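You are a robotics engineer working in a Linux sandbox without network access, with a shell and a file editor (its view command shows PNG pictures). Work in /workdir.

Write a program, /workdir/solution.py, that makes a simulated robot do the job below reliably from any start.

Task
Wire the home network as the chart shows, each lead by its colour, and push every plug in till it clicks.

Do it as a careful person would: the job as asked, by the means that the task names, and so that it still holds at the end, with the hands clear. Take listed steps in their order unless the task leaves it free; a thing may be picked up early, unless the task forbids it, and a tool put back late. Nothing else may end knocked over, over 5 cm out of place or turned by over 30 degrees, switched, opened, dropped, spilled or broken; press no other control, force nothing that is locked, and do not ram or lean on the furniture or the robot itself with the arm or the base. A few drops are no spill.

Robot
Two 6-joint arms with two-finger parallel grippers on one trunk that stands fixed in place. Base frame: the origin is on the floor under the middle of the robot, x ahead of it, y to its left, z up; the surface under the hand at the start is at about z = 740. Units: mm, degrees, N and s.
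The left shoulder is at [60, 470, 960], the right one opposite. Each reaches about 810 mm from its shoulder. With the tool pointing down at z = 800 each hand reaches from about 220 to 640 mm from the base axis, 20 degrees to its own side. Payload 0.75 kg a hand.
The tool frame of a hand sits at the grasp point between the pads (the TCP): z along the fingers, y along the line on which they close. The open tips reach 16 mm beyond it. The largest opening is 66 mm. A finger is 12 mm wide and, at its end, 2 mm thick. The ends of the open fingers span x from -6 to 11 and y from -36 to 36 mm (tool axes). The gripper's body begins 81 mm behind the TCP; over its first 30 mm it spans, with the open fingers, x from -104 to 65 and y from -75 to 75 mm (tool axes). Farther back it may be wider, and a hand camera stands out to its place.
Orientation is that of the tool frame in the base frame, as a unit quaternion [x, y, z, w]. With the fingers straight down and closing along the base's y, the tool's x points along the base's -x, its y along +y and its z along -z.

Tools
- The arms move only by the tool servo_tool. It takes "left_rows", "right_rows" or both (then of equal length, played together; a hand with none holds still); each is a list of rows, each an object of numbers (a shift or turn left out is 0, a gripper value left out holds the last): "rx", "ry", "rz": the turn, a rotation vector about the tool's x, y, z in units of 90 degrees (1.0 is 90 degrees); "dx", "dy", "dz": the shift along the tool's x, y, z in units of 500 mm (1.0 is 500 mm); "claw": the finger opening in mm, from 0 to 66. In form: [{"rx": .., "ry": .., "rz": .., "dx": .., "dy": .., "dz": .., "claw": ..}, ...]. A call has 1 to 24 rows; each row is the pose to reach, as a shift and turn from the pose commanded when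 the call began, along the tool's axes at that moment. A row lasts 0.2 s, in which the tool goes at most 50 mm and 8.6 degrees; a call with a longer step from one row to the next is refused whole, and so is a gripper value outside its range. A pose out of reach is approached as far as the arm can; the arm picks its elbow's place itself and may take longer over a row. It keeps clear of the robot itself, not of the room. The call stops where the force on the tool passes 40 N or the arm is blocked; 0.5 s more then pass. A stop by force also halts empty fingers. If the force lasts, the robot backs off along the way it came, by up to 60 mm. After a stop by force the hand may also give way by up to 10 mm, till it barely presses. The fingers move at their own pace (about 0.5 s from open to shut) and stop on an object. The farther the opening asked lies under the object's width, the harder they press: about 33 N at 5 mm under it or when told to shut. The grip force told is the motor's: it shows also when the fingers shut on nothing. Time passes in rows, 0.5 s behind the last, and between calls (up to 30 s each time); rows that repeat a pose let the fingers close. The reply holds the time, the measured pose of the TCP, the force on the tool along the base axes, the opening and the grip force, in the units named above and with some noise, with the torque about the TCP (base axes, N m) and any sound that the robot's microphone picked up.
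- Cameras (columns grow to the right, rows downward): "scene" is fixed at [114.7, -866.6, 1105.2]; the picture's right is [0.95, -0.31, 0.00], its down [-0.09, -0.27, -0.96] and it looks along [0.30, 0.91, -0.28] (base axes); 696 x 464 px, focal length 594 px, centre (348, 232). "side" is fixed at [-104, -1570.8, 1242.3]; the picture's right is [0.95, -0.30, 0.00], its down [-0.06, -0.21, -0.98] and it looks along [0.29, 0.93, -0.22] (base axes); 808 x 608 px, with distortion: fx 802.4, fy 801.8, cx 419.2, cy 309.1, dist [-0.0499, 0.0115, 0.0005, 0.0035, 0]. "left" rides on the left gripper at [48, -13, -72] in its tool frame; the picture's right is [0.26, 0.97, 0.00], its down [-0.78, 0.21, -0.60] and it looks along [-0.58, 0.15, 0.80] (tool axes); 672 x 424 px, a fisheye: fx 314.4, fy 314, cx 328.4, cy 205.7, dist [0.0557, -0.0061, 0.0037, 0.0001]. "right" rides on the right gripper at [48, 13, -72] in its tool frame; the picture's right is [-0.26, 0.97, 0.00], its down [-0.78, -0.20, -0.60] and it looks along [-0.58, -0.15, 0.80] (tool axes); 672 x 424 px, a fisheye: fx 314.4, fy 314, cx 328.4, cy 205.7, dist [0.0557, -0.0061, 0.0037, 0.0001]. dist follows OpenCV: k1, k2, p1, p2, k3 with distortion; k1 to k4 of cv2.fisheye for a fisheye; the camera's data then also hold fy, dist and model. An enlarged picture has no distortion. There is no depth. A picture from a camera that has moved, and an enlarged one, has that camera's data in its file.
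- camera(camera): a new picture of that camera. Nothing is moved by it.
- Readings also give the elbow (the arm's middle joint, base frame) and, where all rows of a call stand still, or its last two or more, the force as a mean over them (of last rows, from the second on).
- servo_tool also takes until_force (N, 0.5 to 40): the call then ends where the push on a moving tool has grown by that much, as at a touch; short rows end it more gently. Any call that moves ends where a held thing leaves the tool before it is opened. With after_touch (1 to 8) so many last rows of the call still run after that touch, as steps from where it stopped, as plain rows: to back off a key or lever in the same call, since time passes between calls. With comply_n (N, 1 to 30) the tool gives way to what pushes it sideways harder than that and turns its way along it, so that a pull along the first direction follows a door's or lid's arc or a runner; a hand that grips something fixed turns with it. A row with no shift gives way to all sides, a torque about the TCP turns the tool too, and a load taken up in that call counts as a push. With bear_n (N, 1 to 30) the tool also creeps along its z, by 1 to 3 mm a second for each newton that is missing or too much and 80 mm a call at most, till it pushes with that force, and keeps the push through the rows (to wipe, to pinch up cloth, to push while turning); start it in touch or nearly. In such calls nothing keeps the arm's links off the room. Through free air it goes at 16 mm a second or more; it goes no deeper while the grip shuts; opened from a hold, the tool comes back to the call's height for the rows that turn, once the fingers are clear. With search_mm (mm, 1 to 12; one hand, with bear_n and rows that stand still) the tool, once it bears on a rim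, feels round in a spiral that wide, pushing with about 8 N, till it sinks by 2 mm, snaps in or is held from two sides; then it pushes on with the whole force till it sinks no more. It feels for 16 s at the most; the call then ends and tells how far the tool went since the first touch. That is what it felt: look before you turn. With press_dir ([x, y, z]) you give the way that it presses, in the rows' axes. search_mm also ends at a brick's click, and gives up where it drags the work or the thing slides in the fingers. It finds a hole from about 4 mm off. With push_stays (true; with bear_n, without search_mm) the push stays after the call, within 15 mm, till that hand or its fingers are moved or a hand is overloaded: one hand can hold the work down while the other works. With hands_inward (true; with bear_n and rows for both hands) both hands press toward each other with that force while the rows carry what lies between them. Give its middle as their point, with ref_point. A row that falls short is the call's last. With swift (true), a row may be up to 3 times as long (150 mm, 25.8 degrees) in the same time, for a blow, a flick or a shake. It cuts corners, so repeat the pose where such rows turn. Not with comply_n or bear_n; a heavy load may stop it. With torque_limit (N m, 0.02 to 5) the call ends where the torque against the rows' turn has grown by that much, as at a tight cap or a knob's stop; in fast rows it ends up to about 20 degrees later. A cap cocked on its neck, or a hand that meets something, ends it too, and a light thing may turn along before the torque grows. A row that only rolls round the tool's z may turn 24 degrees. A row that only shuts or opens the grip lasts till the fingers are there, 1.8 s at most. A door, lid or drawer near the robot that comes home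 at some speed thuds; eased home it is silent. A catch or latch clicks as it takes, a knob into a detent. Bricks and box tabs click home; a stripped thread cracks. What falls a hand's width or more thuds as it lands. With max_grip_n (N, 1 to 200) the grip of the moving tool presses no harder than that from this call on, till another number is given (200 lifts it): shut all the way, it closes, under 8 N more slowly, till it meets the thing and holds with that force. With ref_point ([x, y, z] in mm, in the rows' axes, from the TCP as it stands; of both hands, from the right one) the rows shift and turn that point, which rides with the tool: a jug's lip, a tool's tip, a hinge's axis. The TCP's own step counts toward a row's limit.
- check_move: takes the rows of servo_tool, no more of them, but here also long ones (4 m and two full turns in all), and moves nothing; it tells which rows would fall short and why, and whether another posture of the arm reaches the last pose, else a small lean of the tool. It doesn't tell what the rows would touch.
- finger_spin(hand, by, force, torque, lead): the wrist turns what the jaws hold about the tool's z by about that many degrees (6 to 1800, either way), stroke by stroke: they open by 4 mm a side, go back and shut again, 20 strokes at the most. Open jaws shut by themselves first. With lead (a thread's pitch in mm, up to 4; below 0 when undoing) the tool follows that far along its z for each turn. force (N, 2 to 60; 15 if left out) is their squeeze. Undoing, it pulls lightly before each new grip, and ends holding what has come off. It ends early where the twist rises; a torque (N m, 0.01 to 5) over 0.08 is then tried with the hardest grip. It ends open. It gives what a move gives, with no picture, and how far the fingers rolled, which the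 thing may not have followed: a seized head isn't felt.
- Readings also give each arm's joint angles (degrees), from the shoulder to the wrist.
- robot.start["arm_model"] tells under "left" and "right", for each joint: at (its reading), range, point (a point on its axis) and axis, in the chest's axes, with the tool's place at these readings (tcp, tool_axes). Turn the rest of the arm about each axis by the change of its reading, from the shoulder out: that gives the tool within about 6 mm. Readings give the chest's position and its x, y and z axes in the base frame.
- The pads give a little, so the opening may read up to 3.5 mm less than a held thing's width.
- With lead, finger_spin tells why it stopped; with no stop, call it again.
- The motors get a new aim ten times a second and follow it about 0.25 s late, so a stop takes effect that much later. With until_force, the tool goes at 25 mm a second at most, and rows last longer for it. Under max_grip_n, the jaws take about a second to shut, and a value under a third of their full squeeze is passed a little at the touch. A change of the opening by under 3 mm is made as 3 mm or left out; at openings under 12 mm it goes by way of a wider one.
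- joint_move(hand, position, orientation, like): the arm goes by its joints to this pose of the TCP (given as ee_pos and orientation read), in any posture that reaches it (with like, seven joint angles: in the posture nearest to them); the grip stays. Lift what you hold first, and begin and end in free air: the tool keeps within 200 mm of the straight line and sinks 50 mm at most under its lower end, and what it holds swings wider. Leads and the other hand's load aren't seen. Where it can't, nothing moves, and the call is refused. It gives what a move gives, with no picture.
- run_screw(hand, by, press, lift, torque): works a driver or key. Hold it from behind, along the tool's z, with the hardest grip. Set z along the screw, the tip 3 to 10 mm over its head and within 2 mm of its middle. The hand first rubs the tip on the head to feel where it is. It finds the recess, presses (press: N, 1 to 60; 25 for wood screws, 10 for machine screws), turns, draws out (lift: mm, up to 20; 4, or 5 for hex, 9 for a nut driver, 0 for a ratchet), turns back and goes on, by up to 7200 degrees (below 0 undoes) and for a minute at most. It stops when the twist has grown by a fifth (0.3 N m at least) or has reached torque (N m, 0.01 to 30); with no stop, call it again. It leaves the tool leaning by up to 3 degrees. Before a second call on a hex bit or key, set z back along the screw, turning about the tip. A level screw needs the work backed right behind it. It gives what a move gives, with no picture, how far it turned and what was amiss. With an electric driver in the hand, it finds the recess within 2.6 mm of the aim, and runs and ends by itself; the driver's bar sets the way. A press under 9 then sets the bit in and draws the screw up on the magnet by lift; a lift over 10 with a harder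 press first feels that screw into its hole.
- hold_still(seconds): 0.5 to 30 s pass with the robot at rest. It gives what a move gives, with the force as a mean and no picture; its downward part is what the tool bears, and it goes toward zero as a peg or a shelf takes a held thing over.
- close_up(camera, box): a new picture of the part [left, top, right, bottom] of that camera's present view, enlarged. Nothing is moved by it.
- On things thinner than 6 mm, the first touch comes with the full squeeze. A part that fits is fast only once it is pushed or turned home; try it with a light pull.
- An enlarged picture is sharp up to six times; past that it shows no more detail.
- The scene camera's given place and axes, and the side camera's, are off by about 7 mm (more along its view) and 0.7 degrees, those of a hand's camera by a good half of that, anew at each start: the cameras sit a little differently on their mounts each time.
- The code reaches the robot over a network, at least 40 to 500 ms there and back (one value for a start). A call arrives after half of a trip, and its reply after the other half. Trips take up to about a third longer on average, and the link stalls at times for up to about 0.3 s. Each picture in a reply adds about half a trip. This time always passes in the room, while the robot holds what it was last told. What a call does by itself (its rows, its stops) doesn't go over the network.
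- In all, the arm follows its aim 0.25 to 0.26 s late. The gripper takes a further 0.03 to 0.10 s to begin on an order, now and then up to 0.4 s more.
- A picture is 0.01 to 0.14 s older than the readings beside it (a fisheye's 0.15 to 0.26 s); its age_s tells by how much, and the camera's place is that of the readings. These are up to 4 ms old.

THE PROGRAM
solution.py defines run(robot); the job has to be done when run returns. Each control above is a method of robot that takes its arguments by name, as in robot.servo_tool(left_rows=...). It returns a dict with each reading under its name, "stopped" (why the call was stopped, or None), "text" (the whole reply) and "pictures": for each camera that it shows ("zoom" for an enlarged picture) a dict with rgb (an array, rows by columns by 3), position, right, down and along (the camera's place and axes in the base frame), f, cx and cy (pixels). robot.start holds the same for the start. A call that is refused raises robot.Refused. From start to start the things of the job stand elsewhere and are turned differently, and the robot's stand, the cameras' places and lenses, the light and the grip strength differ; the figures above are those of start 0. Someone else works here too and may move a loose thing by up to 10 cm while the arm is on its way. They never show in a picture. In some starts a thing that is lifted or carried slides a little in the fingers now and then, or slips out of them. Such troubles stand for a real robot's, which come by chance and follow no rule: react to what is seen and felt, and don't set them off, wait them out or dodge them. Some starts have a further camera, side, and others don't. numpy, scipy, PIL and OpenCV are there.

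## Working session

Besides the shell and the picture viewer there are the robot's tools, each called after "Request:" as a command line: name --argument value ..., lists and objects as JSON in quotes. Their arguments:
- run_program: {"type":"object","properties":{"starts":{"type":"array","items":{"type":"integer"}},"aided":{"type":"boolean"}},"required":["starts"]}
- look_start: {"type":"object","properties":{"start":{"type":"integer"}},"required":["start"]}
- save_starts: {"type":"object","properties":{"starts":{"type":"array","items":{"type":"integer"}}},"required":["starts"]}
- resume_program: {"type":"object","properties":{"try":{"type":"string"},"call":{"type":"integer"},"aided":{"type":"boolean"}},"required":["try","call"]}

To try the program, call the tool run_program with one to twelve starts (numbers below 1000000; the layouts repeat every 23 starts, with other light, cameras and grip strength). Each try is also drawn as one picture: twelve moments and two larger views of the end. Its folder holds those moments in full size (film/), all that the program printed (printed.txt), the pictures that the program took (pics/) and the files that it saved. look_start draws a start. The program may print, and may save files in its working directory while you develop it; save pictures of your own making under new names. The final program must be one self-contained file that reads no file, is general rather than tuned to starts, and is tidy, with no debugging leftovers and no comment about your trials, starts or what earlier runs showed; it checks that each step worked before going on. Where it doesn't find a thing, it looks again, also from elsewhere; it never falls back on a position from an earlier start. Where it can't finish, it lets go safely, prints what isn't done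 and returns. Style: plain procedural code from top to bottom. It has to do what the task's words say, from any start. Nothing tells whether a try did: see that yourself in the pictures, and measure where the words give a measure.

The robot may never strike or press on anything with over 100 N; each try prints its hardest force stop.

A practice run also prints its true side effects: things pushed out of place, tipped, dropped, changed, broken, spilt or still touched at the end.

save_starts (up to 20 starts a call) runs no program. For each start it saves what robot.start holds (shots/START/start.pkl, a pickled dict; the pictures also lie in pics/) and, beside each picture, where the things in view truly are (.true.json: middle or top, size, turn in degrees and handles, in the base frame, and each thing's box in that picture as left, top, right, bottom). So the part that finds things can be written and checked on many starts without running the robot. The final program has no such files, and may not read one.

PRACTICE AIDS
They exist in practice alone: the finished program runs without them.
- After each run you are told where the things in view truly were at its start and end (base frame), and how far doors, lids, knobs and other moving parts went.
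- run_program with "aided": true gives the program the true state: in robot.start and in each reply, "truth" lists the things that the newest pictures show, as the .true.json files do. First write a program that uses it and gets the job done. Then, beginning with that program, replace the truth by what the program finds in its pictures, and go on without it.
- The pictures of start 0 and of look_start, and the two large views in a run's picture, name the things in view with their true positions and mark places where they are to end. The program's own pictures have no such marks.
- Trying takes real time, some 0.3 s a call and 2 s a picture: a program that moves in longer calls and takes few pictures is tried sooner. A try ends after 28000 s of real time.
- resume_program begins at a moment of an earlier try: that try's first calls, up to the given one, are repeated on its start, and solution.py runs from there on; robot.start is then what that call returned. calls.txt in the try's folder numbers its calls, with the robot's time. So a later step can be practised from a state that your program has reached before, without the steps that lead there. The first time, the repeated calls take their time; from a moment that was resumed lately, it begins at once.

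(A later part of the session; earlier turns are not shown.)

View /workdir/viz/a.png

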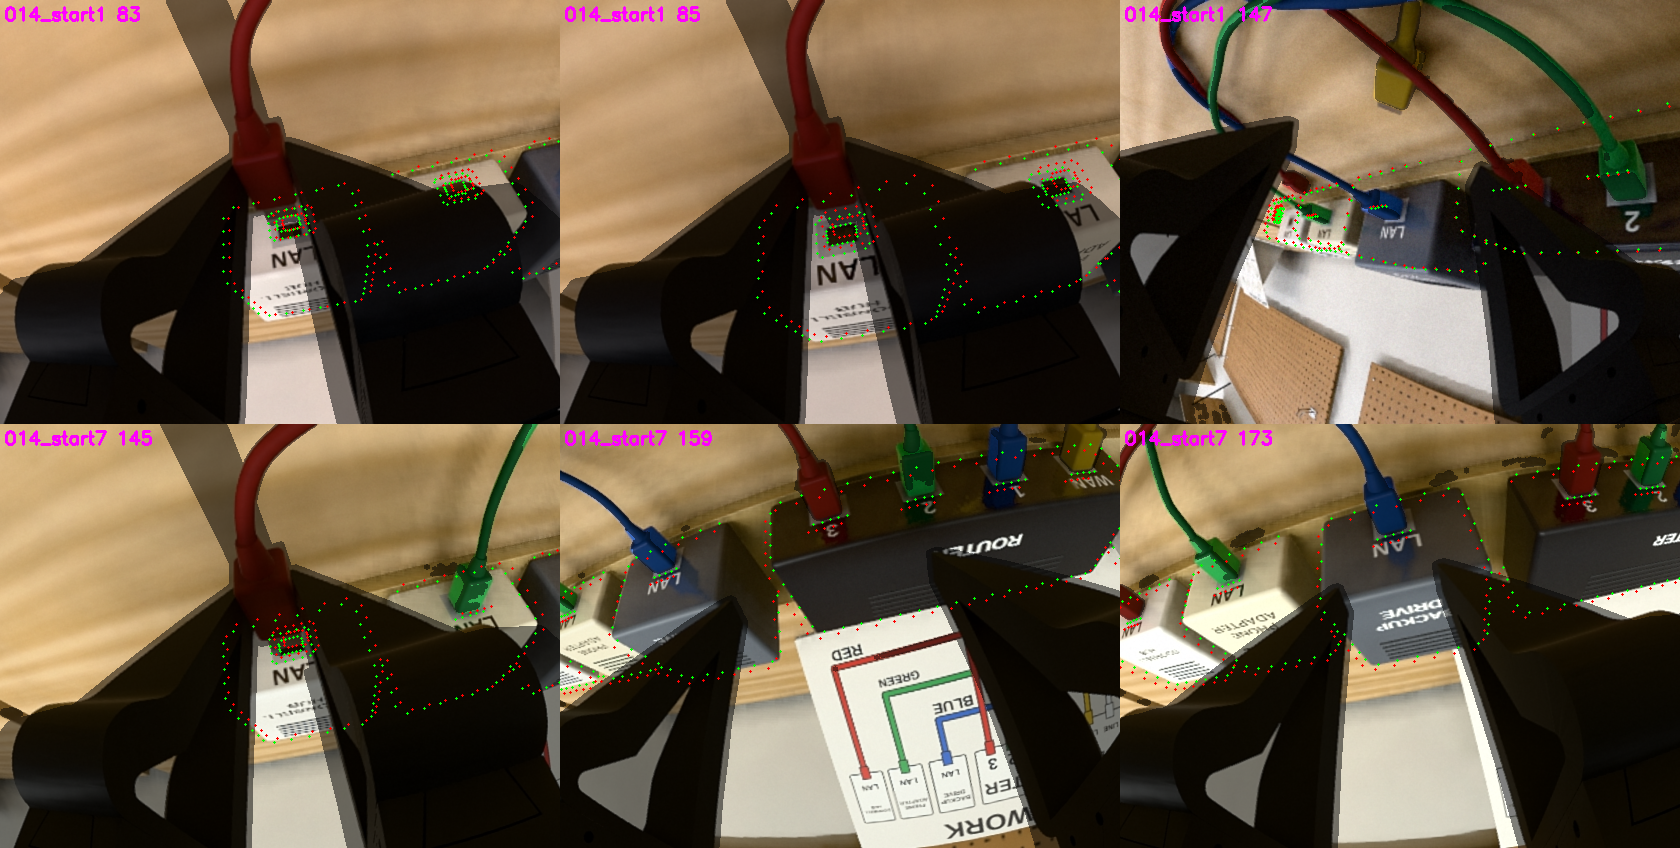

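```bash
cd /workdir && wc -l src/*.py dev/debug.py && cat build.sh && cat src/a_geom.py src/b_finger.py
```

```text
  133 src/a_geom.py
   61 src/b_finger.py
  184 src/c_row.py
   21 src/d_colour.py
  164 src/e_plug.py
  242 src/f_arm.py
  306 src/g_work.py
  128 src/h_plan.py
  231 src/i_run.py
   90 dev/debug.py
 1560 total
#!/bin/sh
cd /workdir; cat src/[a-z]_*.py > solution.py
[ "$1" = final ] || cat dev/debug.py >> solution.py
python3 -m py_compile solution.py
import cv2
import numpy as np
from scipy.ndimage import gaussian_filter1d
from scipy.spatial.transform import Rotation

X, Y, Z = np.eye(3)
DOWN = np.diag([-1.0, 1.0, -1.0])


def unit(v):
    v = np.asarray(v, float)
    return v / np.maximum(np.linalg.norm(v, axis=-1, keepdims=True), 1e-9)


def turn(degrees):
    return Rotation.from_rotvec(degrees, degrees=True).as_matrix()


def angles(R):
    return Rotation.from_matrix(R).as_rotvec(degrees=True)


def orthonormal(R):
    u, _, vt = np.linalg.svd(R)
    return u @ vt


def tool_axes(pitch, yaw=0.0):
    """Fingers straight down, swung forward by pitch, then turned about the vertical by yaw."""
    return turn(Z * yaw) @ turn(-Y * pitch) @ DOWN


def shifted(pose, x):
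    """A pose (axes, place) after a shift x[:3] and a turn x[3:] about its own origin."""
    return turn(x[3:]) @ pose[0], pose[1] + x[:3]


def chain(a, b):
    return a[0] @ b[0], a[0] @ b[1] + a[1]


def inverse(a):
    return a[0].T, -a[0].T @ a[1]


def jacobian(f, x, eps=1e-3):
    r = f(x)
    return r, np.stack([(f(x + eps * e) - r) / eps for e in np.eye(len(x))], -1)


def least_squares(f, x, rounds):
    for _ in range(rounds):
        r, J = jacobian(f, x)
        x = x - np.linalg.solve(J.T @ J + 1e-6 * np.eye(len(x)), J.T @ r)
    return x


def pixels(pic, Q):
    """Pixels of points given in the camera's own axes."""
    x, y, z = Q[..., 0], Q[..., 1], Q[..., 2]
    if pic.get("model") == "fisheye":
        r = np.hypot(x, y) + 1e-9
        t = np.arctan2(r, z)
        s = t * np.polyval(list(pic["dist"][::-1]) + [1], t * t) / r
    else:
        s = 1 / np.maximum(z, 1e-3)
    return np.stack([pic["f"] * x * s + pic["cx"] - 0.5, pic.get("fy", pic["f"]) * y * s + pic["cy"] - 0.5], -1)


def project(pic, pose, P):
    return pixels(pic, (np.asarray(P, float) - pose[1]) @ pose[0])


def rays(pic, uv):
    """Unit rays of pixels, in the camera's own axes."""
    a = (uv[..., 0] + 0.5 - pic["cx"]) / pic["f"]
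    b = (uv[..., 1] + 0.5 - pic["cy"]) / pic.get("fy", pic["f"])
    if pic.get("model") != "fisheye":
        return unit(np.stack([a, b, np.ones_like(a)], -1))
    r = np.hypot(a, b) + 1e-9
    t = r
    for _ in range(12):
        t = r / np.polyval(list(pic["dist"][::-1]) + [1], t * t)
    return np.stack([a / r * np.sin(t), b / r * np.sin(t), np.cos(t)], -1)


def sample(img, uv, mode=cv2.INTER_LINEAR, outside=None):
    m = uv.reshape(-1, uv.shape[-2], 2).astype(np.float32)
    border = cv2.BORDER_REPLICATE if outside is None else cv2.BORDER_CONSTANT
    out = cv2.remap(img, m[..., 0], m[..., 1], mode, borderMode=border, borderValue=outside or 0)
    return out.reshape(uv.shape[:-1] + img.shape[2:])


def find_edges(img, uv, normal, polarity, reach, blur=1.0):
    """Offset along each normal to the best edge within reach, and its strength."""
    s = np.arange(-reach - 3, reach + 3.01, 0.5)
    along = np.c_[-normal[:, 1], normal[:, 0]]
    line = uv[:, None] + s[None, :, None] * normal[:, None]
    profile = sum(sample(img, line + k * along[:, None]) for k in (-1, 0, 1)) / 3
    g = gaussian_filter1d(profile, 2 * blur, axis=1, order=1) * 2
    polarity = np.broadcast_to(polarity, len(uv))[:, None]
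    if g.ndim == 3:
        g = np.sqrt((g ** 2).mean(2)) * (g.mean(2) * polarity >= 0)
    else:
        g = np.where(polarity == 0, abs(g), g * polarity)
    peak = (g >= np.roll(g, 1, 1)) & (g > np.roll(g, -1, 1)) & (abs(s) <= reach)
    score = np.where(peak, g * np.exp(-0.5 * (s / reach) ** 2), 0)
    k = np.clip(score.argmax(1), 1, len(s) - 2)
    i = np.arange(len(k))
    a, b, c = g[i, k - 1], g[i, k], g[i, k + 1]
    offset = s[k] + 0.5 * np.clip(0.5 * (a - c) / np.minimum(a - 2 * b + c, -1e-6), -1, 1)
    return offset, np.where(score[i, k] > 0, b, 0)


def fill_hull(mask, pic, Q):
    """Paint the outline of the convex body with corners Q (camera axes) into mask."""
    d = unit(Q)
    mid = unit(d.mean(0))
    e1 = unit(np.cross(mid, Y))
    flat = np.c_[d @ e1, d @ np.cross(mid, e1)] / np.maximum(d @ mid, 0.05)[:, None]
    hull = Q[cv2.convexHull(flat.astype(np.float32), returnPoints=False)[:, 0]]
    f = np.linspace(0, 1, 8)[None, :, None]
    ring = (hull[:, None] * (1 - f) + np.roll(hull, -1, 0)[:, None] * f).reshape(-1, 3)
    if pic.get("model") != "fisheye":
        ring[:, 2] = np.maximum(ring[:, 2], 2)
    cv2.fillPoly(mask, [np.round(np.clip(pixels(pic, ring), -9000, 9000)).astype(np.int32)], 1)


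def grow(mask, radius):
    k = 2 * int(round(radius)) + 1
    return cv2.dilate(mask.astype(np.uint8), cv2.getStructuringElement(cv2.MORPH_ELLIPSE, (k, k))) > 0


# Outline of a finger in the tool frame (y from its inner face): from, to, samples, side of the picture it faces.
FINGER_EDGES = [((9.7, 4.39, 11), (16.85, 20.2, -25), 16, 1),
                ((6.4, -0.07, 16.2), (1.4, -0.07, 16.2), 5, -1),
                ((-3.5, 0.61, 9), (-21.55, 5.66, -40), 16, -1)]
FINGER_PARTS = [[(8.7, 0, 16.3), (8.7, 2.2, 16.3), (-0.9, 0, 16.3), (-0.9, 2.2, 16.3), (-29, 7.6, -60),
                 (19, 4, -38), (19.5, 26, -38), (-29, 30, -60)],
                [(19, 3, -38), (19, 30, -38), (26, 5, -47), (26, 32, -47), (27, 32, -57), (27, 6, -57),
                 (22, 32, -72), (20, 6, -72), (-29, 7.6, -60), (-29, 8, -72), (-29, 32, -72)]]


def given_pose(pic):
    axes = np.array([pic["right"], pic["down"], pic["along"]], float).T
    return orthonormal(axes), np.array(pic["position"], float)


def finger_outline(pic, mount, gap):
    places, normals = [], []
    for side in (-1, 1):
        for a, b, count, facing in FINGER_EDGES:
            P = np.linspace(a, b, count)
            P[:, 1] = side * (P[:, 1] + gap / 2)
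            uv = project(pic, mount, P)
            d = unit(project(pic, mount, P + 0.5 * unit(P[-1] - P[0])) - uv)
            places.append(uv)
            normals.append(np.c_[d[:, 1], -d[:, 0]] * facing * side)
    return np.vstack(places), np.vstack(normals)


def calibrate_mount(pic, mount, gap):
    """The camera's true place on the hand, from the outline of the fingers."""
    img = 100 * np.log(cv2.cvtColor(pic["rgb"], cv2.COLOR_RGB2GRAY).astype(np.float32) + 40)
    x = np.zeros(6)
    for reach in (30, 15, 6, 3, 2):
        uv, n = finger_outline(pic, shifted(mount, x), gap)
        offset, strength = find_edges(img, uv, n, 1, reach)
        found = uv + n * offset[:, None]

        def miss(x):
            return ((finger_outline(pic, shifted(mount, x), gap)[0] - found) * n).sum(1) / max(reach / 6, 0.3)

        for _ in range(4):
            w = (strength > 8) / np.sqrt(1 + miss(x) ** 2)
            x = least_squares(lambda x: np.r_[miss(x) * w, x / [3, 3, 4, 0.3, 0.3, 0.3]], x, 1)
    return shifted(mount, x)


def finger_mask(pic, mount, gap, margin=3):
    """Where the picture shows the hand's own fingers, or nothing at all."""
    mask = np.zeros(pic["rgb"].shape[:2], np.uint8)
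    for side in (-1, 1):
        for part in FINGER_PARTS:
            P = np.array(part, float)
            P[:, 1] = side * (P[:, 1] + gap / 2)
            fill_hull(mask, pic, (P - mount[1]) @ mount[0])
    mask = grow(mask, margin * pic["f"] / 314)
    if pic.get("model") == "fisheye":
        v, u = np.mgrid[:mask.shape[0], :mask.shape[1]]
        mask |= np.hypot(u - pic["cx"], v - pic["cy"]) > 1.18 * pic["f"]
    return mask
```

```bash
cd /workdir && cat src/c_row.py src/d_colour.py
```

```text
# The row of devices. Its frame is the frame of the whole job: x = 0 on the fronts, y = 0 in the middle of the
# router, z = 0 on the table.
SOCKET_NAMES = ["modem LINE", "modem LAN", "router WAN", "router 1", "router 2", "router 3",
                "backup drive", "phone adapter", "doorbell hub"]
SOCKET_Z = 33.0
SOCKETS = np.array([[0, y, SOCKET_Z] for y in (240, 180, 75, 25, -25, -75, -180, -285, -385)])
ON_DARK_CASE = np.array([0, 0, 1, 1, 1, 1, 1, 0, 0], bool)
CASES = [(325, 395, 56), (145, 275, 61.6), (-110, 110, 61.6), (-222.5, -137.5, 76.7), (-325, -245, 61.6),
         (-425, -345, 61.6)]
CASE_FRONT, CASE_BACK, CASE_BOTTOM, CASE_ROUNDING = 0.5, 85.0, 12.4, 3.2


def socket_marks(pic, pose, mask):
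    """Dark holes in lighter frames, seen on the plane of the fronts."""
    y, z = np.arange(620, -620, -1.0), np.arange(150, -80, -1.0)
    uv = project(pic, pose, np.stack(np.broadcast_arrays(0.0, y[None], z[:, None]), -1))
    grey = cv2.cvtColor(pic["rgb"], cv2.COLOR_RGB2GRAY).astype(np.float32)
    img = np.log(sample(grey, uv) + 25)
    seen = sample((~mask).astype(np.uint8), uv, cv2.INTER_NEAREST, 0)

    def mean(w, h, right=0, down=0):
        return np.roll(cv2.blur(img, (w, h)), (-down, -right), (0, 1))

    frame = np.array([mean(3, 9, -9), mean(3, 9, 9), mean(13, 3, 0, -7), mean(13, 3, 0, 7)])
    collar = np.array([mean(5, 9, -7), mean(5, 9, 7), mean(9, 3, 0, -6), mean(9, 3, 0, 6)])
    score = np.maximum(frame.min(0) - mean(9, 5) - 0.5 * np.ptp(frame, axis=0),
                       collar.min(0) - mean(3, 3) - np.ptp(collar, axis=0))
    score *= cv2.erode(seen, np.ones((15, 19), np.uint8), borderValue=0)
    i, j = np.nonzero((score == cv2.dilate(score, np.ones((15, 15), np.uint8))) & (score > 0.12))
    best = np.argsort(-score[i, j])[:14]
    i, j = i[best], j[best]
    dark = np.minimum(mean(3, 9, -15), mean(3, 9, 15))[i, j] - frame.mean(0)[i, j] < -0.15
    return np.c_[y[j], z[i]], uv[i, j], score[i, j], dark


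def match_sockets(pic, pose, mask, doubt):
    """The few camera poses that best explain the socket marks."""
    yz, uv, score, dark = socket_marks(pic, pose, mask)
    fits = dark[:, None] == ON_DARK_CASE[None]

    def expected(x):
        return project(pic, shifted(pose, x), SOCKETS)

    matches = []
    for mark, socket in zip(*np.nonzero(fits)):
        if abs(yz[mark, 0] - SOCKETS[socket, 1]) > 3 * doubt[1] + 70 or abs(yz[mark, 1] - SOCKET_Z) > 85:
            continue
        marks, sockets, x = [mark], [socket], np.zeros(6)
        x[1] = SOCKETS[socket, 1] - yz[mark, 0]

        def miss(x):
            return np.r_[(expected(x)[sockets] - uv[marks]).ravel() / 1.5, x / doubt]

        while True:
            x = least_squares(miss, x, 3)
            u, J = jacobian(expected, x)
            known = np.diag(doubt ** -2) + np.einsum("kia,kib->ab", J[sockets], J[sockets]) / 1.5 ** 2
            spread = J @ np.linalg.inv(known) @ J.transpose(0, 2, 1) + 4 * np.eye(2)
            d = uv[:, None] - u[None]
            far = np.einsum("aki,kij,akj->ak", d, np.linalg.inv(spread), d)
            far[~fits] = far[marks] = far[:, sockets] = 99
            if far.min() > 9:
                break
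            a, k = np.unravel_index(far.argmin(), far.shape)
            marks.append(a)
            sockets.append(k)
        total = (20 * np.minimum(score[marks], 0.5) + 4).sum() - (miss(x) ** 2).sum()
        matches.append((total, x))
    best = []
    for total, x in sorted(matches, key=lambda m: -m[0]):
        if total > 0 and len(best) < 3 and all(np.linalg.norm(x[:3] - other[:3]) > 8 for other in best):
            best.append(x)
    return [shifted(pose, x) for x in best]


def row_edges(eye, filled):
    """Samples on the row's visible edges: place, direction, outward normal, polarity, weight, spread."""
    out = []

    def add(a, b, count, normal, polarity, weight, spread, rounding=0.0):
        P, t = np.linspace(a, b, count), unit(np.subtract(b, a))
        n = np.tile(normal, (count, 1))
        if rounding:
            n = unit(np.cross(t, P - eye))
            n *= np.sign(n @ normal)[:, None]
        out.append(np.c_[P + rounding * n, np.tile(t, (count, 1)), n, np.tile([polarity, weight, spread], (count, 1))])

    for k, (_, y, z) in enumerate(SOCKETS):
        rings = [(11.15, 9.15, -1, 1.0) if ON_DARK_CASE[k] else (11.15, 9.15, 1, 0.7)]
        if k > 0 and k not in filled:
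            rings.append((6.5, 4.5, 1, 1.0))
        for w, h, polarity, weight in rings:
            for s in (-1, 1):
                if k not in filled or s > 0:
                    add((0, y - w + 2, z + s * h), (0, y + w - 2, z + s * h), 5, s * Z, polarity, weight, 0.3)
                if k not in filled:
                    add((0, y + s * w, z - h + 2), (0, y + s * w, z + h - 2), 4, s * Y, polarity, weight, 0.3)
    r, m = CASE_ROUNDING, 7
    front, back, bottom = CASE_FRONT + r, CASE_BACK - r, CASE_BOTTOM
    for y0, y1, top in CASES:
        count = int((y1 - y0) / 13)
        add((front, y0 + m, bottom + r), (front, y1 - m, bottom + r), count, -X - Z, 0, 0.3, 0.5, r)
        if eye[2] > top + 8:
            add((back, y0 + m, top - r), (back, y1 - m, top - r), count, X + Z, 0, 0.6, 0.5, r)
        for y, s in ((y0 + r, -1), (y1 - r, 1)):
            beside = (eye[1] - y) * s
            if beside < -2:
                add((front, y, bottom + m), (front, y, top - m), 5, s * Y - X, 0, 0.6, 0.5, r)
                if eye[2] > top + 8:
                    add((m, y, top - r), (back - m, y, top - r), 6, s * Y + Z, 0, 0.6, 0.5, r)
            if beside > 28:
                add((back, y, bottom + m), (back, y, top - m), 4, s * Y + X, 0, 0.6, 0.5, r)
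    E = np.vstack(out)
    d = E[:, :3] - eye
    for y0, y1, top in CASES:
        a, b = ([2, y0 + 2, 14] - eye) / d, ([CASE_BACK - 2, y1 - 2, top - 2] - eye) / d
        enter, leave = np.minimum(a, b).max(1), np.maximum(a, b).min(1)
        E[(enter < leave) & (enter < 0.97), 10] = 0
    E = E[E[:, 10] > 0]
    return E[:, :3], E[:, 3:6], E[:, 6:9], E[:, 9], E[:, 10], E[:, 11]


def in_view(mask, uv, border=4):
    h, w = mask.shape
    u, v = np.round(uv).astype(int).T
    ok = (u > border) & (u < w - 1 - border) & (v > border) & (v < h - 1 - border)
    ok[ok] = ~mask[v[ok], u[ok]]
    return ok


def fit_row(shots, pose, prior, doubt, filled, reaches):
    """Refine a camera pose on the row's edges in its shots (picture, mask).

    Gives the pose, the number of edge samples that fit and their share.
    """
    hits, share = 0, 0.0
    for reach in reaches:
        P, T, N, polarity, weight, spread = row_edges(pose[1], filled)
        samples = []
        for pic, mask in shots:
            zoom = pic["f"] / 314
            uv = project(pic, pose, P)
            t = unit(project(pic, pose, P + 0.2 * T) - uv)
            n = np.c_[t[:, 1], -t[:, 0]]
            scale = ((project(pic, pose, P + 0.2 * N) - uv) * n).sum(1) / 0.2
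            n *= np.sign(scale)[:, None]
            ok = in_view(mask, uv) & ((P - pose[1]) @ pose[0][:, 2] > 10) & ((abs(scale) > 0.6) | (polarity == 0))
            if ok.sum() < 4:
                continue
            offset, strength = find_edges(pic["rgb"].astype(np.float32), uv[ok], n[ok], polarity[ok],
                                          reach * zoom, 0.8 * zoom ** 0.5)
            near = np.clip(200 / np.linalg.norm(P[ok] - pose[1], axis=1), 0, 1)
            trust = weight[ok] * near * np.clip(strength / 6, 0, 1) * (strength > 2)
            samples.append((pic, P[ok], n[ok], uv[ok] + n[ok] * offset[:, None], trust, spread[ok] * zoom ** 0.6))
        if sum(len(s[1]) for s in samples) < 12:
            return pose, 0, 0.0
        trust = np.concatenate([s[4] for s in samples])

        def miss(x):
            return np.concatenate([((project(pic, shifted(pose, x), Q) - found) * n).sum(1) / width
                                   for pic, Q, n, found, _, width in samples]) / max(1, reach / 2)

        def stray(x):
            R, p = shifted(pose, x)
            return np.r_[p - prior[1], angles(R @ prior[0].T)] / doubt

        x = np.zeros(6)
        for _ in range(3):
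            w = 0.5 * trust / np.sqrt(1 + miss(x) ** 2)
            x = least_squares(lambda x: np.r_[miss(x) * w, stray(x)], x, 1)
        good = (abs(miss(x)) < 2.2) & (trust > 0)
        hits, share = int(good.sum()), float(good.mean())
        pose = shifted(pose, x)
    return pose, hits, share


def locate(shots, prior, doubt, filled):
    """The camera's pose in the row's frame: the best of the guesses, each refined on the edges."""
    guesses = [prior] + match_sockets(shots[0][0], prior, shots[0][1], doubt)
    fits = [fit_row(shots[:1], guess, prior, doubt, filled, (8, 5, 3, 2)) for guess in guesses]
    best = max(fits, key=lambda fit: fit[1] * fit[2])
    return fit_row(shots, best[0], prior, doubt, filled, (2, 1.5))


COLOURS = ["white", "yellow", "blue", "green", "red"]


def lead_strengths(rgb, table):
    """For each lead colour a picture that is near 0 on the table and near 1 on that lead; and the brightness."""
    img = rgb.astype(np.float32)
    wood = img[table & (img[..., 0] > img[..., 1]) & (img[..., 1] > 1.08 * img[..., 2])]
    if len(wood) < 500:
        wood = img[table] if table.any() else img.reshape(-1, 3)
    wood = np.median(wood[wood[:, 1] >= np.median(wood[:, 1])], axis=0) + 1
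    r, g, b = np.moveaxis(img / wood, 2, 0)
    headroom = float(np.clip((255 / wood[2] - 1) / 0.9, 0.22, 1))
    gain = 1 / max(headroom, 0.6)
    lead = {"white": np.minimum(b - r, 2.5 * (r - 0.42 * b)) / (0.55 * headroom),
            "yellow": (np.minimum(r, g) - b) * gain / 0.8,
            "blue": np.minimum(b - 1.6 * r, 1.6 * (b - g)) * gain / 1.1 + 0.15,
            "green": np.minimum(g - r, 2.0 * (g - b)) * gain / 0.65,
            "red": (r - np.maximum(g, b)) * gain / 0.7}
    return lead, np.maximum(np.maximum(r, g), b)
```

```bash
cd /workdir && cat src/e_plug.py src/f_arm.py
```

```text
# A plug in its own frame: x toward the nose, z up.
BODY_BACK, BODY_FRONT, BODY_HALF, BODY_ROUNDING = -14.0, 12.0, 7.5, 2.0
BOOT_END, BOOT_RADII = -24.0, (4.75, 3.0)
NOSE_TIP = 24.0
NOSE_TIPS = {colour: NOSE_TIP - 3 * (colour == "white") for colour in COLOURS}


def plug_outline(eye):
    """Samples on the outline of body and boot as seen from eye: place, direction and outward normal."""
    r = BODY_ROUNDING
    half = np.array([(BODY_FRONT - BODY_BACK) / 2, BODY_HALF, BODY_HALF]) - r
    middle = X * (BODY_FRONT + BODY_BACK) / 2
    out = []
    for t, a, b in ((X, Y, Z), (Y, Z, X), (Z, X, Y)):
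        length = half @ t - 0.5
        for u, v in ((a, b), (-a, b), (a, -b), (-a, -b)):
            centre = middle + half * (u + v)
            n = unit(np.cross(t, centre - eye))
            n *= np.sign(n @ (u + v))
            if min(n @ u, n @ v) > -0.03:
                s = np.linspace(-length, length, int(length) + 1)[:, None]
                out.append(np.c_[centre + r * n + s * t, np.tile(np.r_[t, n], (len(s), 1))])
    slope = (BOOT_RADII[0] - BOOT_RADII[1]) / (BODY_BACK - BOOT_END)
    lean = slope * (eye[0] - BODY_BACK + BOOT_RADII[0] / slope) / np.hypot(eye[1], eye[2])
    if abs(lean) < 0.95:
        for side in (-1, 1):
            phi = np.arctan2(eye[2], eye[1]) + side * np.arccos(lean)
            n = np.array([0, np.cos(phi), np.sin(phi)])
            P = np.linspace(X * BODY_BACK + BOOT_RADII[0] * n, X * BOOT_END + BOOT_RADII[1] * n, 9)[1:-1]
            out.append(np.c_[P, np.tile(np.r_[unit(P[0] - P[-1]), unit(n - slope * X)], (len(P), 1))])
    E = np.vstack(out)
    E = E[~meets_plug(eye, E[:, :3] + 0.8 * E[:, 6:])]
    return E[:, :3], E[:, 3:6], E[:, 6:]


def meets_plug(eye, P):
    """Whether the sight lines from eye through the points P meet the body, the boot or the lead's first bit."""
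    d = P - eye
    d[abs(d) < 1e-6] = 1e-6
    half = BODY_HALF - 0.4 * BODY_ROUNDING
    a, b = ([BODY_BACK + 0.5, -half, -half] - eye) / d, ([BODY_FRONT - 0.5, half, half] - eye) / d
    hit = np.minimum(a, b).max(1) < np.maximum(a, b).min(1)
    x = np.linspace(BODY_BACK, BOOT_END - 20, 32)
    radius = np.interp(x, [BOOT_END - 1, BOOT_END, BODY_BACK], [2.5, BOOT_RADII[1], BOOT_RADII[0]])
    across = np.linalg.norm(np.cross((x[:, None] * X - eye)[None], unit(d)[:, None]), axis=2)
    return hit | (across < radius).any(1)


def fit_plug(views, colour, plug, prior, doubt, reaches):
    """Refine a plug's pose on its outline in the views. Gives the pose and the share of the outline that fits.

    The doubt about the prior is given along and about the prior's own axes, the reaches in mm.
    """
    share = 0.0
    for reach in reaches:
        samples = []
        for view in views:
            pic, camera = view["pic"], view["camera"]
            local = chain(inverse(plug), camera)
            P, T, N = plug_outline(local[1])
            uv = project(pic, local, P)
            t = unit(project(pic, local, P + 0.2 * T) - uv)
            n = np.c_[t[:, 1], -t[:, 0]]
            scale = ((project(pic, local, P + 0.2 * N) - uv) * n).sum(1) / 0.2
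            n *= np.sign(scale)[:, None]
            scale = float(np.median(abs(scale)))
            ok = in_view(view["mask"], uv)
            if ok.sum() < 8:
                continue
            P, uv, n = P[ok], uv[ok], n[ok]
            blur = max(0.8, 0.25 * scale)
            offset, strength = find_edges(view["hue"][colour], uv, n, -1, max(reach * scale, 1.5), blur)
            strength = np.clip((strength * np.hypot(blur, 1.2) - 0.04) / 0.08, 0, 1)
            samples.append((pic, camera, P, n, uv + n * offset[:, None], strength, scale))
        if not samples:
            return plug, 0.0
        spread = np.concatenate([np.full(len(s[2]), max(reach / 5, 0.15, 0.3 / s[6])) for s in samples])
        strength = np.concatenate([s[5] for s in samples])
        leeway = np.concatenate([np.full(len(s[2]), 0.3 + 0.9 / s[6]) for s in samples])

        def miss(x):
            back = inverse(shifted(plug, x))
            return np.concatenate([((project(pic, chain(back, camera), P) - found) * n).sum(1) / scale
                                   for pic, camera, P, n, found, _, scale in samples]) / spread

        def stray(x):
            R, p = chain(inverse(prior), shifted(plug, x))
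            return np.r_[p, angles(R)] / doubt

        x = np.zeros(6)
        for _ in range(3):
            w = 0.5 * strength / np.sqrt(1 + miss(x) ** 2)
            x = least_squares(lambda x: np.r_[miss(x) * w, stray(x)], x, 1)
        share = float((strength * (abs(miss(x)) * spread < leeway)).mean())
        plug = shifted(plug, x)
    return plug, share


def plug_score(view, colour, plug, shifts):
    """How well the plug, moved by each of the shifts, explains the lead's colour in the view."""
    R, p = plug
    P, _, N = plug_outline(R.T @ (view["camera"][1] - p))
    boot = np.linspace(X * (BODY_BACK - 4), X * (BOOT_END - 8), 6)
    nose = np.array([[x, y, 4.0] for x in (NOSE_TIP - 2, NOSE_TIP + 3) for y in (-3, 0, 3)])
    points = np.vstack([P - 1.6 * N, P + 1.6 * N, boot, nose]) @ R.T + p
    uv = project(view["pic"], view["camera"], points[None] + shifts[:, None])
    value = sample(view["presence"][colour], uv, outside=0.4)
    k = len(P)
    return (value[:, :k].mean(1) - value[:, k:2 * k].mean(1)
            + 0.25 * (value[:, 2 * k:-len(nose)].mean(1) - value[:, -len(nose):].mean(1)))


def make_view(pic, camera, mask, table):
    """A picture with its camera's pose and the lead colours found in it."""
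    lead, brightness = lead_strengths(pic["rgb"], table & ~mask)
    zoom = pic["f"] / 314
    soft = {c: cv2.GaussianBlur(lead[c], (0, 0), 0.7 * zoom ** 0.5) for c in COLOURS}
    coloured = {c: soft[c] > 0.35 for c in COLOURS[1:]}
    soft["white"][grow(coloured["blue"] | coloured["green"], 2 * zoom ** 0.5)] = 0
    presence = {}
    for c in COLOURS:
        unknown = mask | np.any([m for k, m in coloured.items() if k != c], axis=0)
        presence[c] = np.where(unknown, np.float32(0.4), np.clip((soft[c] - 0.15) / 0.5, 0, 1))
    hue = {c: lead[c] * (2.0 if c in ("white", "blue") else 1.3) / (brightness + 0.15) for c in COLOURS}
    return {"pic": pic, "camera": camera, "mask": mask, "hue": hue, "soft": soft, "presence": presence}


def table_pixels(pic, camera):
    """The pixels that look onto the table in front of the row."""
    h, w = pic["rgb"].shape[:2]
    d = rays(pic, np.stack(np.meshgrid(np.arange(0, w, 4.0), np.arange(0, h, 4.0)), -1)) @ camera[0].T
    P = camera[1] - d * (camera[1][2] / np.minimum(d[..., 2:], -1e-3))
    on = (P[..., 0] > -235) & (P[..., 0] < -15) & (abs(P[..., 1]) < 600)
    return cv2.resize(on.astype(np.uint8), (w, h), interpolation=cv2.INTER_NEAREST) > 0


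def find_plugs(view, colour):
    """The plugs of a colour that lie on the table in this view, best first: pose and score."""
    pic, camera = view["pic"], view["camera"]
    x, y = np.arange(-330.0, -14.0), np.round(camera[1][1]) + np.arange(-400.0, 400.0)
    grid = np.stack(np.broadcast_arrays(x[:, None], y[None], BODY_HALF), -1)
    uv = project(pic, camera, grid)
    top = sample(np.where(view["mask"], 0, np.clip(view["soft"][colour], 0, 0.7) / 0.7), uv, outside=0)
    top[np.linalg.norm(grid - camera[1], axis=2) > min(2.6 * camera[1][2], 420) + 40] = 0
    blob = cv2.GaussianBlur(top, (0, 0), 4.5)
    thick = blob - 0.7 * cv2.GaussianBlur(top, (0, 0), 14)
    i, j = np.nonzero((thick == cv2.dilate(thick, np.ones((13, 13), np.uint8))) & (blob > 0.45) & (thick > 0.25))
    shifts = np.array([[a, b, 0] for a in np.arange(-7.5, 8, 1.5) for b in np.arange(-7.5, 8, 1.5)])
    found = []
    for k in np.argsort(-thick[i, j])[:6]:
        best = (-1, None)
        for yaw in range(0, 360, 10):
            plug = (turn(Z * yaw), grid[i[k], j[k]])
            score = plug_score(view, colour, plug, shifts)
            if score.max() > best[0]:
                best = (score.max(), (plug[0], plug[1] + shifts[score.argmax()]))
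        plug, share = fit_plug([view], colour, best[1], best[1], np.array([5, 5, 0.7, 2, 2, 15]), (2.5, 1.5, 1.0))
        found.append({"colour": colour, "pose": plug, "share": share,
                      "score": float(plug_score(view, colour, plug, np.zeros((1, 3)))[0])})
    found.sort(key=lambda f: -f["score"])
    return [f for k, f in enumerate(found)
            if all(np.linalg.norm(f["pose"][1] - g["pose"][1]) > 12 for g in found[:k])]


TABLE_HEIGHT = 740.0
CARRY_HEIGHT = 80.0
FREE_HEIGHT = 120.0


def note(hand, reply):
    name = hand["name"]
    hand["read"] = (Rotation.from_quat(reply[name + "_orientation"]).as_matrix(), np.array(reply[name + "_ee_pos"], float))
    hand["gap"] = reply[name + "_finger_gap"]
    hand["force"] = np.array(reply[name + "_force"], float)


def make_hand(robot, name):
    """What is known of one arm. Its readings give the tool's pose in the row's frame by a turn and a shift."""
    model = robot.start["arm_model"][name]
    chest = np.array(robot.start["chest position"], float)
    shoulder, elbow, wrist, tcp = (np.array(p, float) for p in (*(model["point"][k] for k in (1, 3, 5)), model["tcp"]))
    hand = {"robot": robot, "name": name, "side": 1 if name == "left" else -1, "shoulder": chest + shoulder,
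            "links": np.linalg.norm([elbow - shoulder, wrist - elbow, tcp - wrist], axis=1),
            "turn": np.eye(3), "shift": np.array([-500.0, 0, -TABLE_HEIGHT]), "held": None}
    note(hand, robot.start)
    pic = robot.start["pictures"][name]
    hand["mount"] = calibrate_mount(pic, chain(inverse(hand["read"]), given_pose(pic)), hand["gap"])
    return hand


def tool_pose(hand):
    return hand["turn"] @ hand["read"][0], hand["read"][1] + hand["shift"]


def lookout(hand, x, y, z, pitch, yaw=0):
    """A tool pose given in the base frame, y toward the hand's own side and yaw away from it, in the row's frame."""
    return hand["turn"] @ tool_axes(pitch, -yaw * hand["side"]), np.array([x, y * hand["side"], z]) + hand["shift"]


def strain(hand, pose):
    """How awkward a tool pose is for the arm; infinite where it is out of reach."""
    R, p = hand["turn"].T @ pose[0], pose[1] - hand["shift"]
    upper, fore, last = hand["links"]
    span = p - last * R[:, 2] - hand["shoulder"]
    length = np.linalg.norm(span)
    slack = upper + fore - length
    if slack < 14 or length < 150 or span[0] < 40:
        return np.inf
    side = unit(np.cross(Z, span))
    dip = np.degrees(np.arccos((fore ** 2 + length ** 2 - upper ** 2) / (2 * fore * length)))
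    forearm = turn(side * dip) @ span / length
    M = np.c_[np.cross(side, forearm), side, forearm].T @ R
    roll, bend, spin = np.degrees([np.arctan2(M[1, 2], M[0, 2]), np.arccos(M[2, 2]), np.arctan2(M[2, 1], -M[2, 0])])
    if abs(spin) > 163 or abs(roll) > 135 or bend > 115:
        return np.inf
    return (max(0, 55 - slack) / 25) ** 2 + (max(0, 24 - bend) / 12) ** 2 + (max(0, abs(roll) - 70) / 30) ** 2


def send(hand, rows, **options):
    reply = hand["robot"].servo_tool(**{hand["name"] + "_rows": rows}, **options)
    note(hand, reply)
    return reply


def follow(hand, ends, pace):
    """Move the tool in one call through the ends (shift and turn, in the row's axes). False where it was stopped."""
    R = tool_pose(hand)[0]
    rows, last = [], np.zeros(6)
    for end in ends:
        count = int(max(1, np.ceil(np.linalg.norm((end - last)[:3]) / pace), np.ceil(np.linalg.norm((end - last)[3:]) / 6)))
        for x in np.linspace(last, end, count + 1)[1:]:
            rows.append(dict(zip(("dx", "dy", "dz", "rx", "ry", "rz"), np.r_[x[:3] @ R / 500, x[3:] @ R / 90].tolist())))
        last = end
    return not send(hand, rows + rows[-1:])["stopped"]


def nudge(hand, shift, spin=(0, 0, 0), pace=30.0):
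    """Shift and turn the tool, both given in the row's axes. False where it was stopped."""
    parts = int(max(np.linalg.norm(shift) / pace, np.linalg.norm(spin) / 6) / 22) + 1
    return all(follow(hand, [np.r_[shift, spin] / parts], pace) for _ in range(parts))


def offset_to(hand, pose):
    R, p = tool_pose(hand)
    return pose[1] - p, angles(pose[0] @ R.T)


def go(hand, pose, within, tries=3, pace=30.0):
    """Bring the tool near a pose, making up for the joints' give. False where it was stopped."""
    for k in range(tries):
        shift, spin = offset_to(hand, pose)
        if np.linalg.norm(spin) < max(1.0, within / 3):
            if np.linalg.norm(shift) < within:
                break
            spin = spin * (k == 0)
        if not nudge(hand, shift, spin, pace):
            return False
    return True


def swing(hand, shift, spin, back):
    """A small move that arrives from the side back. The joints' friction then leaves the same lag each time."""
    pace = max(9.0, np.linalg.norm(shift + back) / 12)
    return follow(hand, [np.r_[shift + back, spin], np.r_[shift, spin]], pace)


def approach(hand, pose, back, within, tries=4):
    """Bring the tool exactly to a pose that is near, arriving from the side back. False where it was stopped."""
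    for k in range(tries):
        shift, spin = offset_to(hand, pose)
        askew = k == 0 or np.linalg.norm(spin) > 1.3
        if not askew and np.linalg.norm(shift) < within:
            break
        if not swing(hand, shift, spin * askew, back):
            return False
    return True


def travel(hand, pose, height, within=6.0, pace=40.0):
    """Go to a pose without sinking under height on the way there. False where it was stopped."""
    R, p = tool_pose(hand)
    if p[2] < height - 12 and not go(hand, (R, np.r_[p[:2], height]), 12, 2, min(pace, 20)):
        return False
    if pose[1][2] < height - 12 and not go(hand, (pose[0], np.r_[pose[1][:2], height]), 12, 2, pace):
        return False
    return go(hand, pose, within, 3, pace)


def unload(hand):
    """Take back the part of the command that only strains the arm against what the tool bears on."""
    for _ in range(4):
        arm = (hand["read"][1] - hand["shoulder"]) * [1, 1, 0]
        axes = np.array([unit(np.cross(Z, arm)), unit(arm), Z])
        force = axes @ hand["force"]
        if abs(force[0]) < 2.5 and np.linalg.norm(force) < 9:
            break
        nudge(hand, (force * [(arm @ arm) / 340 ** 2, 0.25, 0.15]) @ axes, pace=12)


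def set_fingers(hand, opening):
    send(hand, [{"claw": float(opening)}] * 3)


def take_picture(hand, around=None, size=200):
    """A picture of the hand's camera, or an enlarged one around a point of the row's frame."""
    if around is None:
        hand["lens"] = hand["robot"].camera(camera=hand["name"])["pictures"][hand["name"]]
        return hand["lens"]
    h, w = hand["lens"]["rgb"].shape[:2]
    uv = project(hand["lens"], chain(tool_pose(hand), hand["mount"]), around)
    left, top = np.clip(uv - size / 2, 0, [w - size, h - size]).astype(int).tolist()
    return hand["robot"].close_up(camera=hand["name"], box=[left, top, left + size, top + size])["pictures"]["zoom"]


def hand_view(hand, pic):
    camera = chain(tool_pose(hand), hand["mount"])
    mask = finger_mask(pic, hand["mount"], hand["gap"] + 1.2 * (hand["gap"] < 18), 1.5)
    return make_view(pic, camera, mask, table_pixels(pic, camera))


def row_mask(hand, pic):
    """What hides the row in a picture: the fingers, the held plug and whatever has a lead's colour."""
    mask = finger_mask(pic, hand["mount"], hand["gap"]).astype(np.uint8)
    rgb = cv2.blur(pic["rgb"], (3, 3)).astype(np.float32)
    mask |= (rgb.min(2) < 0.27 * rgb.max(2)) & (rgb.max(2) > 90)
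    if hand["held"] is not None:
        R, p = chain(inverse(hand["mount"]), hand["held"])
        for x0, x1, half in ((BODY_BACK, BODY_FRONT, BODY_HALF), (0, NOSE_TIP, 5), (-60, 0, 4.5)):
            corners = np.array([[x, y, z] for x in (x0, x1) for y in (-half, half) for z in (-half, half)])
            fill_hull(mask, pic, corners @ R.T + p)
    return grow(mask, 1.5 * pic["f"] / 314)


def look(hand, filled, doubt=(5, 5, 5, 1.5, 1.5, 1.5), around=None, size=200, least=30):
    """Take a picture, and an enlarged one if asked, and correct the tool's pose on the row where that is seen."""
    pics = [take_picture(hand)]
    if around is not None:
        pics.append(take_picture(hand, around, size))
    prior = chain(tool_pose(hand), hand["mount"])
    camera, hits, share = locate([(pic, row_mask(hand, pic)) for pic in pics], prior, np.array(doubt, float), filled)
    located = hits >= least and share > 0.6
    if located:
        R, p = chain(camera, inverse(hand["mount"]))
        hand["turn"], hand["shift"] = R @ hand["read"][0].T, p - hand["read"][1]
    return pics, located


def park(hand):
    """Open fingers, high up on the hand's own side."""
    travel(hand, lookout(hand, 290, 310, 1000, 0), FREE_HEIGHT, 15, 45)
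    if hand["gap"] < 60:
        set_fingers(hand, 66)


def find_row(hands):
    """Find where the row of devices stands, for each hand in turn."""
    doubt = (30, 90, 10, 3, 3, 3)
    for hand in hands:
        park(hand)
    for hand in hands:
        for place in ((340, 90, 900, 30), (320, 200, 920, 25), (300, 40, 950, 25), (360, 140, 860, 32)):
            travel(hand, lookout(hand, *place), FREE_HEIGHT, 12)
            located = look(hand, [], doubt, least=110)[1]
            if located:
                break
        park(hand)
        if not located:
            return False
        hands[-1]["shift"] = hand["shift"].copy()
        doubt = (12, 12, 10, 3, 3, 3)
    return True


def chart_order(pic, camera):
    """The colours of the eight coloured lead ends on the chart, from left to right; None where they don't show."""
    y, z = np.arange(480, -480, -1.5)[None], np.arange(250, 50, -2.0)[:, None]
    votes = {}
    for slope in (-0.08, 0, 0.08):
        plane = np.stack(np.broadcast_arrays(190 + 0.45 * z, y, z + slope * y), -1)
        img = cv2.blur(sample(pic["rgb"], project(pic, camera, plane), outside=0).astype(np.float32), (1, 3)) + 8
        paper = cv2.morphologyEx(img, cv2.MORPH_CLOSE, np.ones((1, 15), np.uint8))
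        r, g, b = np.moveaxis(img / paper, 2, 0)
        ink = np.array([np.minimum(r, g) - b, b - np.maximum(r, g), 1.5 * (g - np.maximum(r, b)), r - np.maximum(g, b)])
        strength = ink.max(0) * (paper.min(2) > 0.6 * paper.max(2))
        peaks = (strength > 0.16) & (strength == cv2.dilate(strength, np.ones((1, 11), np.uint8)))
        for line, ends in zip(ink.argmax(0), peaks):
            if np.bincount(line[ends], minlength=4).tolist() == [2] * 4:
                order = tuple(COLOURS[1 + k] for k in line[ends])
                votes[order] = votes.get(order, 0) + 1
    best = max(votes, key=votes.get, default=None)
    return best if best and votes[best] >= max(5, 0.8 * sum(votes.values())) else None


def read_chart(hands):
    """For each lead colour its sockets. The chart lists the sockets in the row's own order; white takes the first."""
    for place in ((400, 190, 1020, 58, 22), (440, 100, 1040, 50, 0), (430, 120, 980, 62, 10)):
        for hand in hands:
            travel(hand, lookout(hand, *place), FREE_HEIGHT, 15)
            pic = take_picture(hand)
            order = chart_order(pic, chain(tool_pose(hand), hand["mount"]))
            park(hand)
            if order:
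                return {c: [k for k, end in enumerate(("white",) + order) if end == c] for c in COLOURS}
    return None
```

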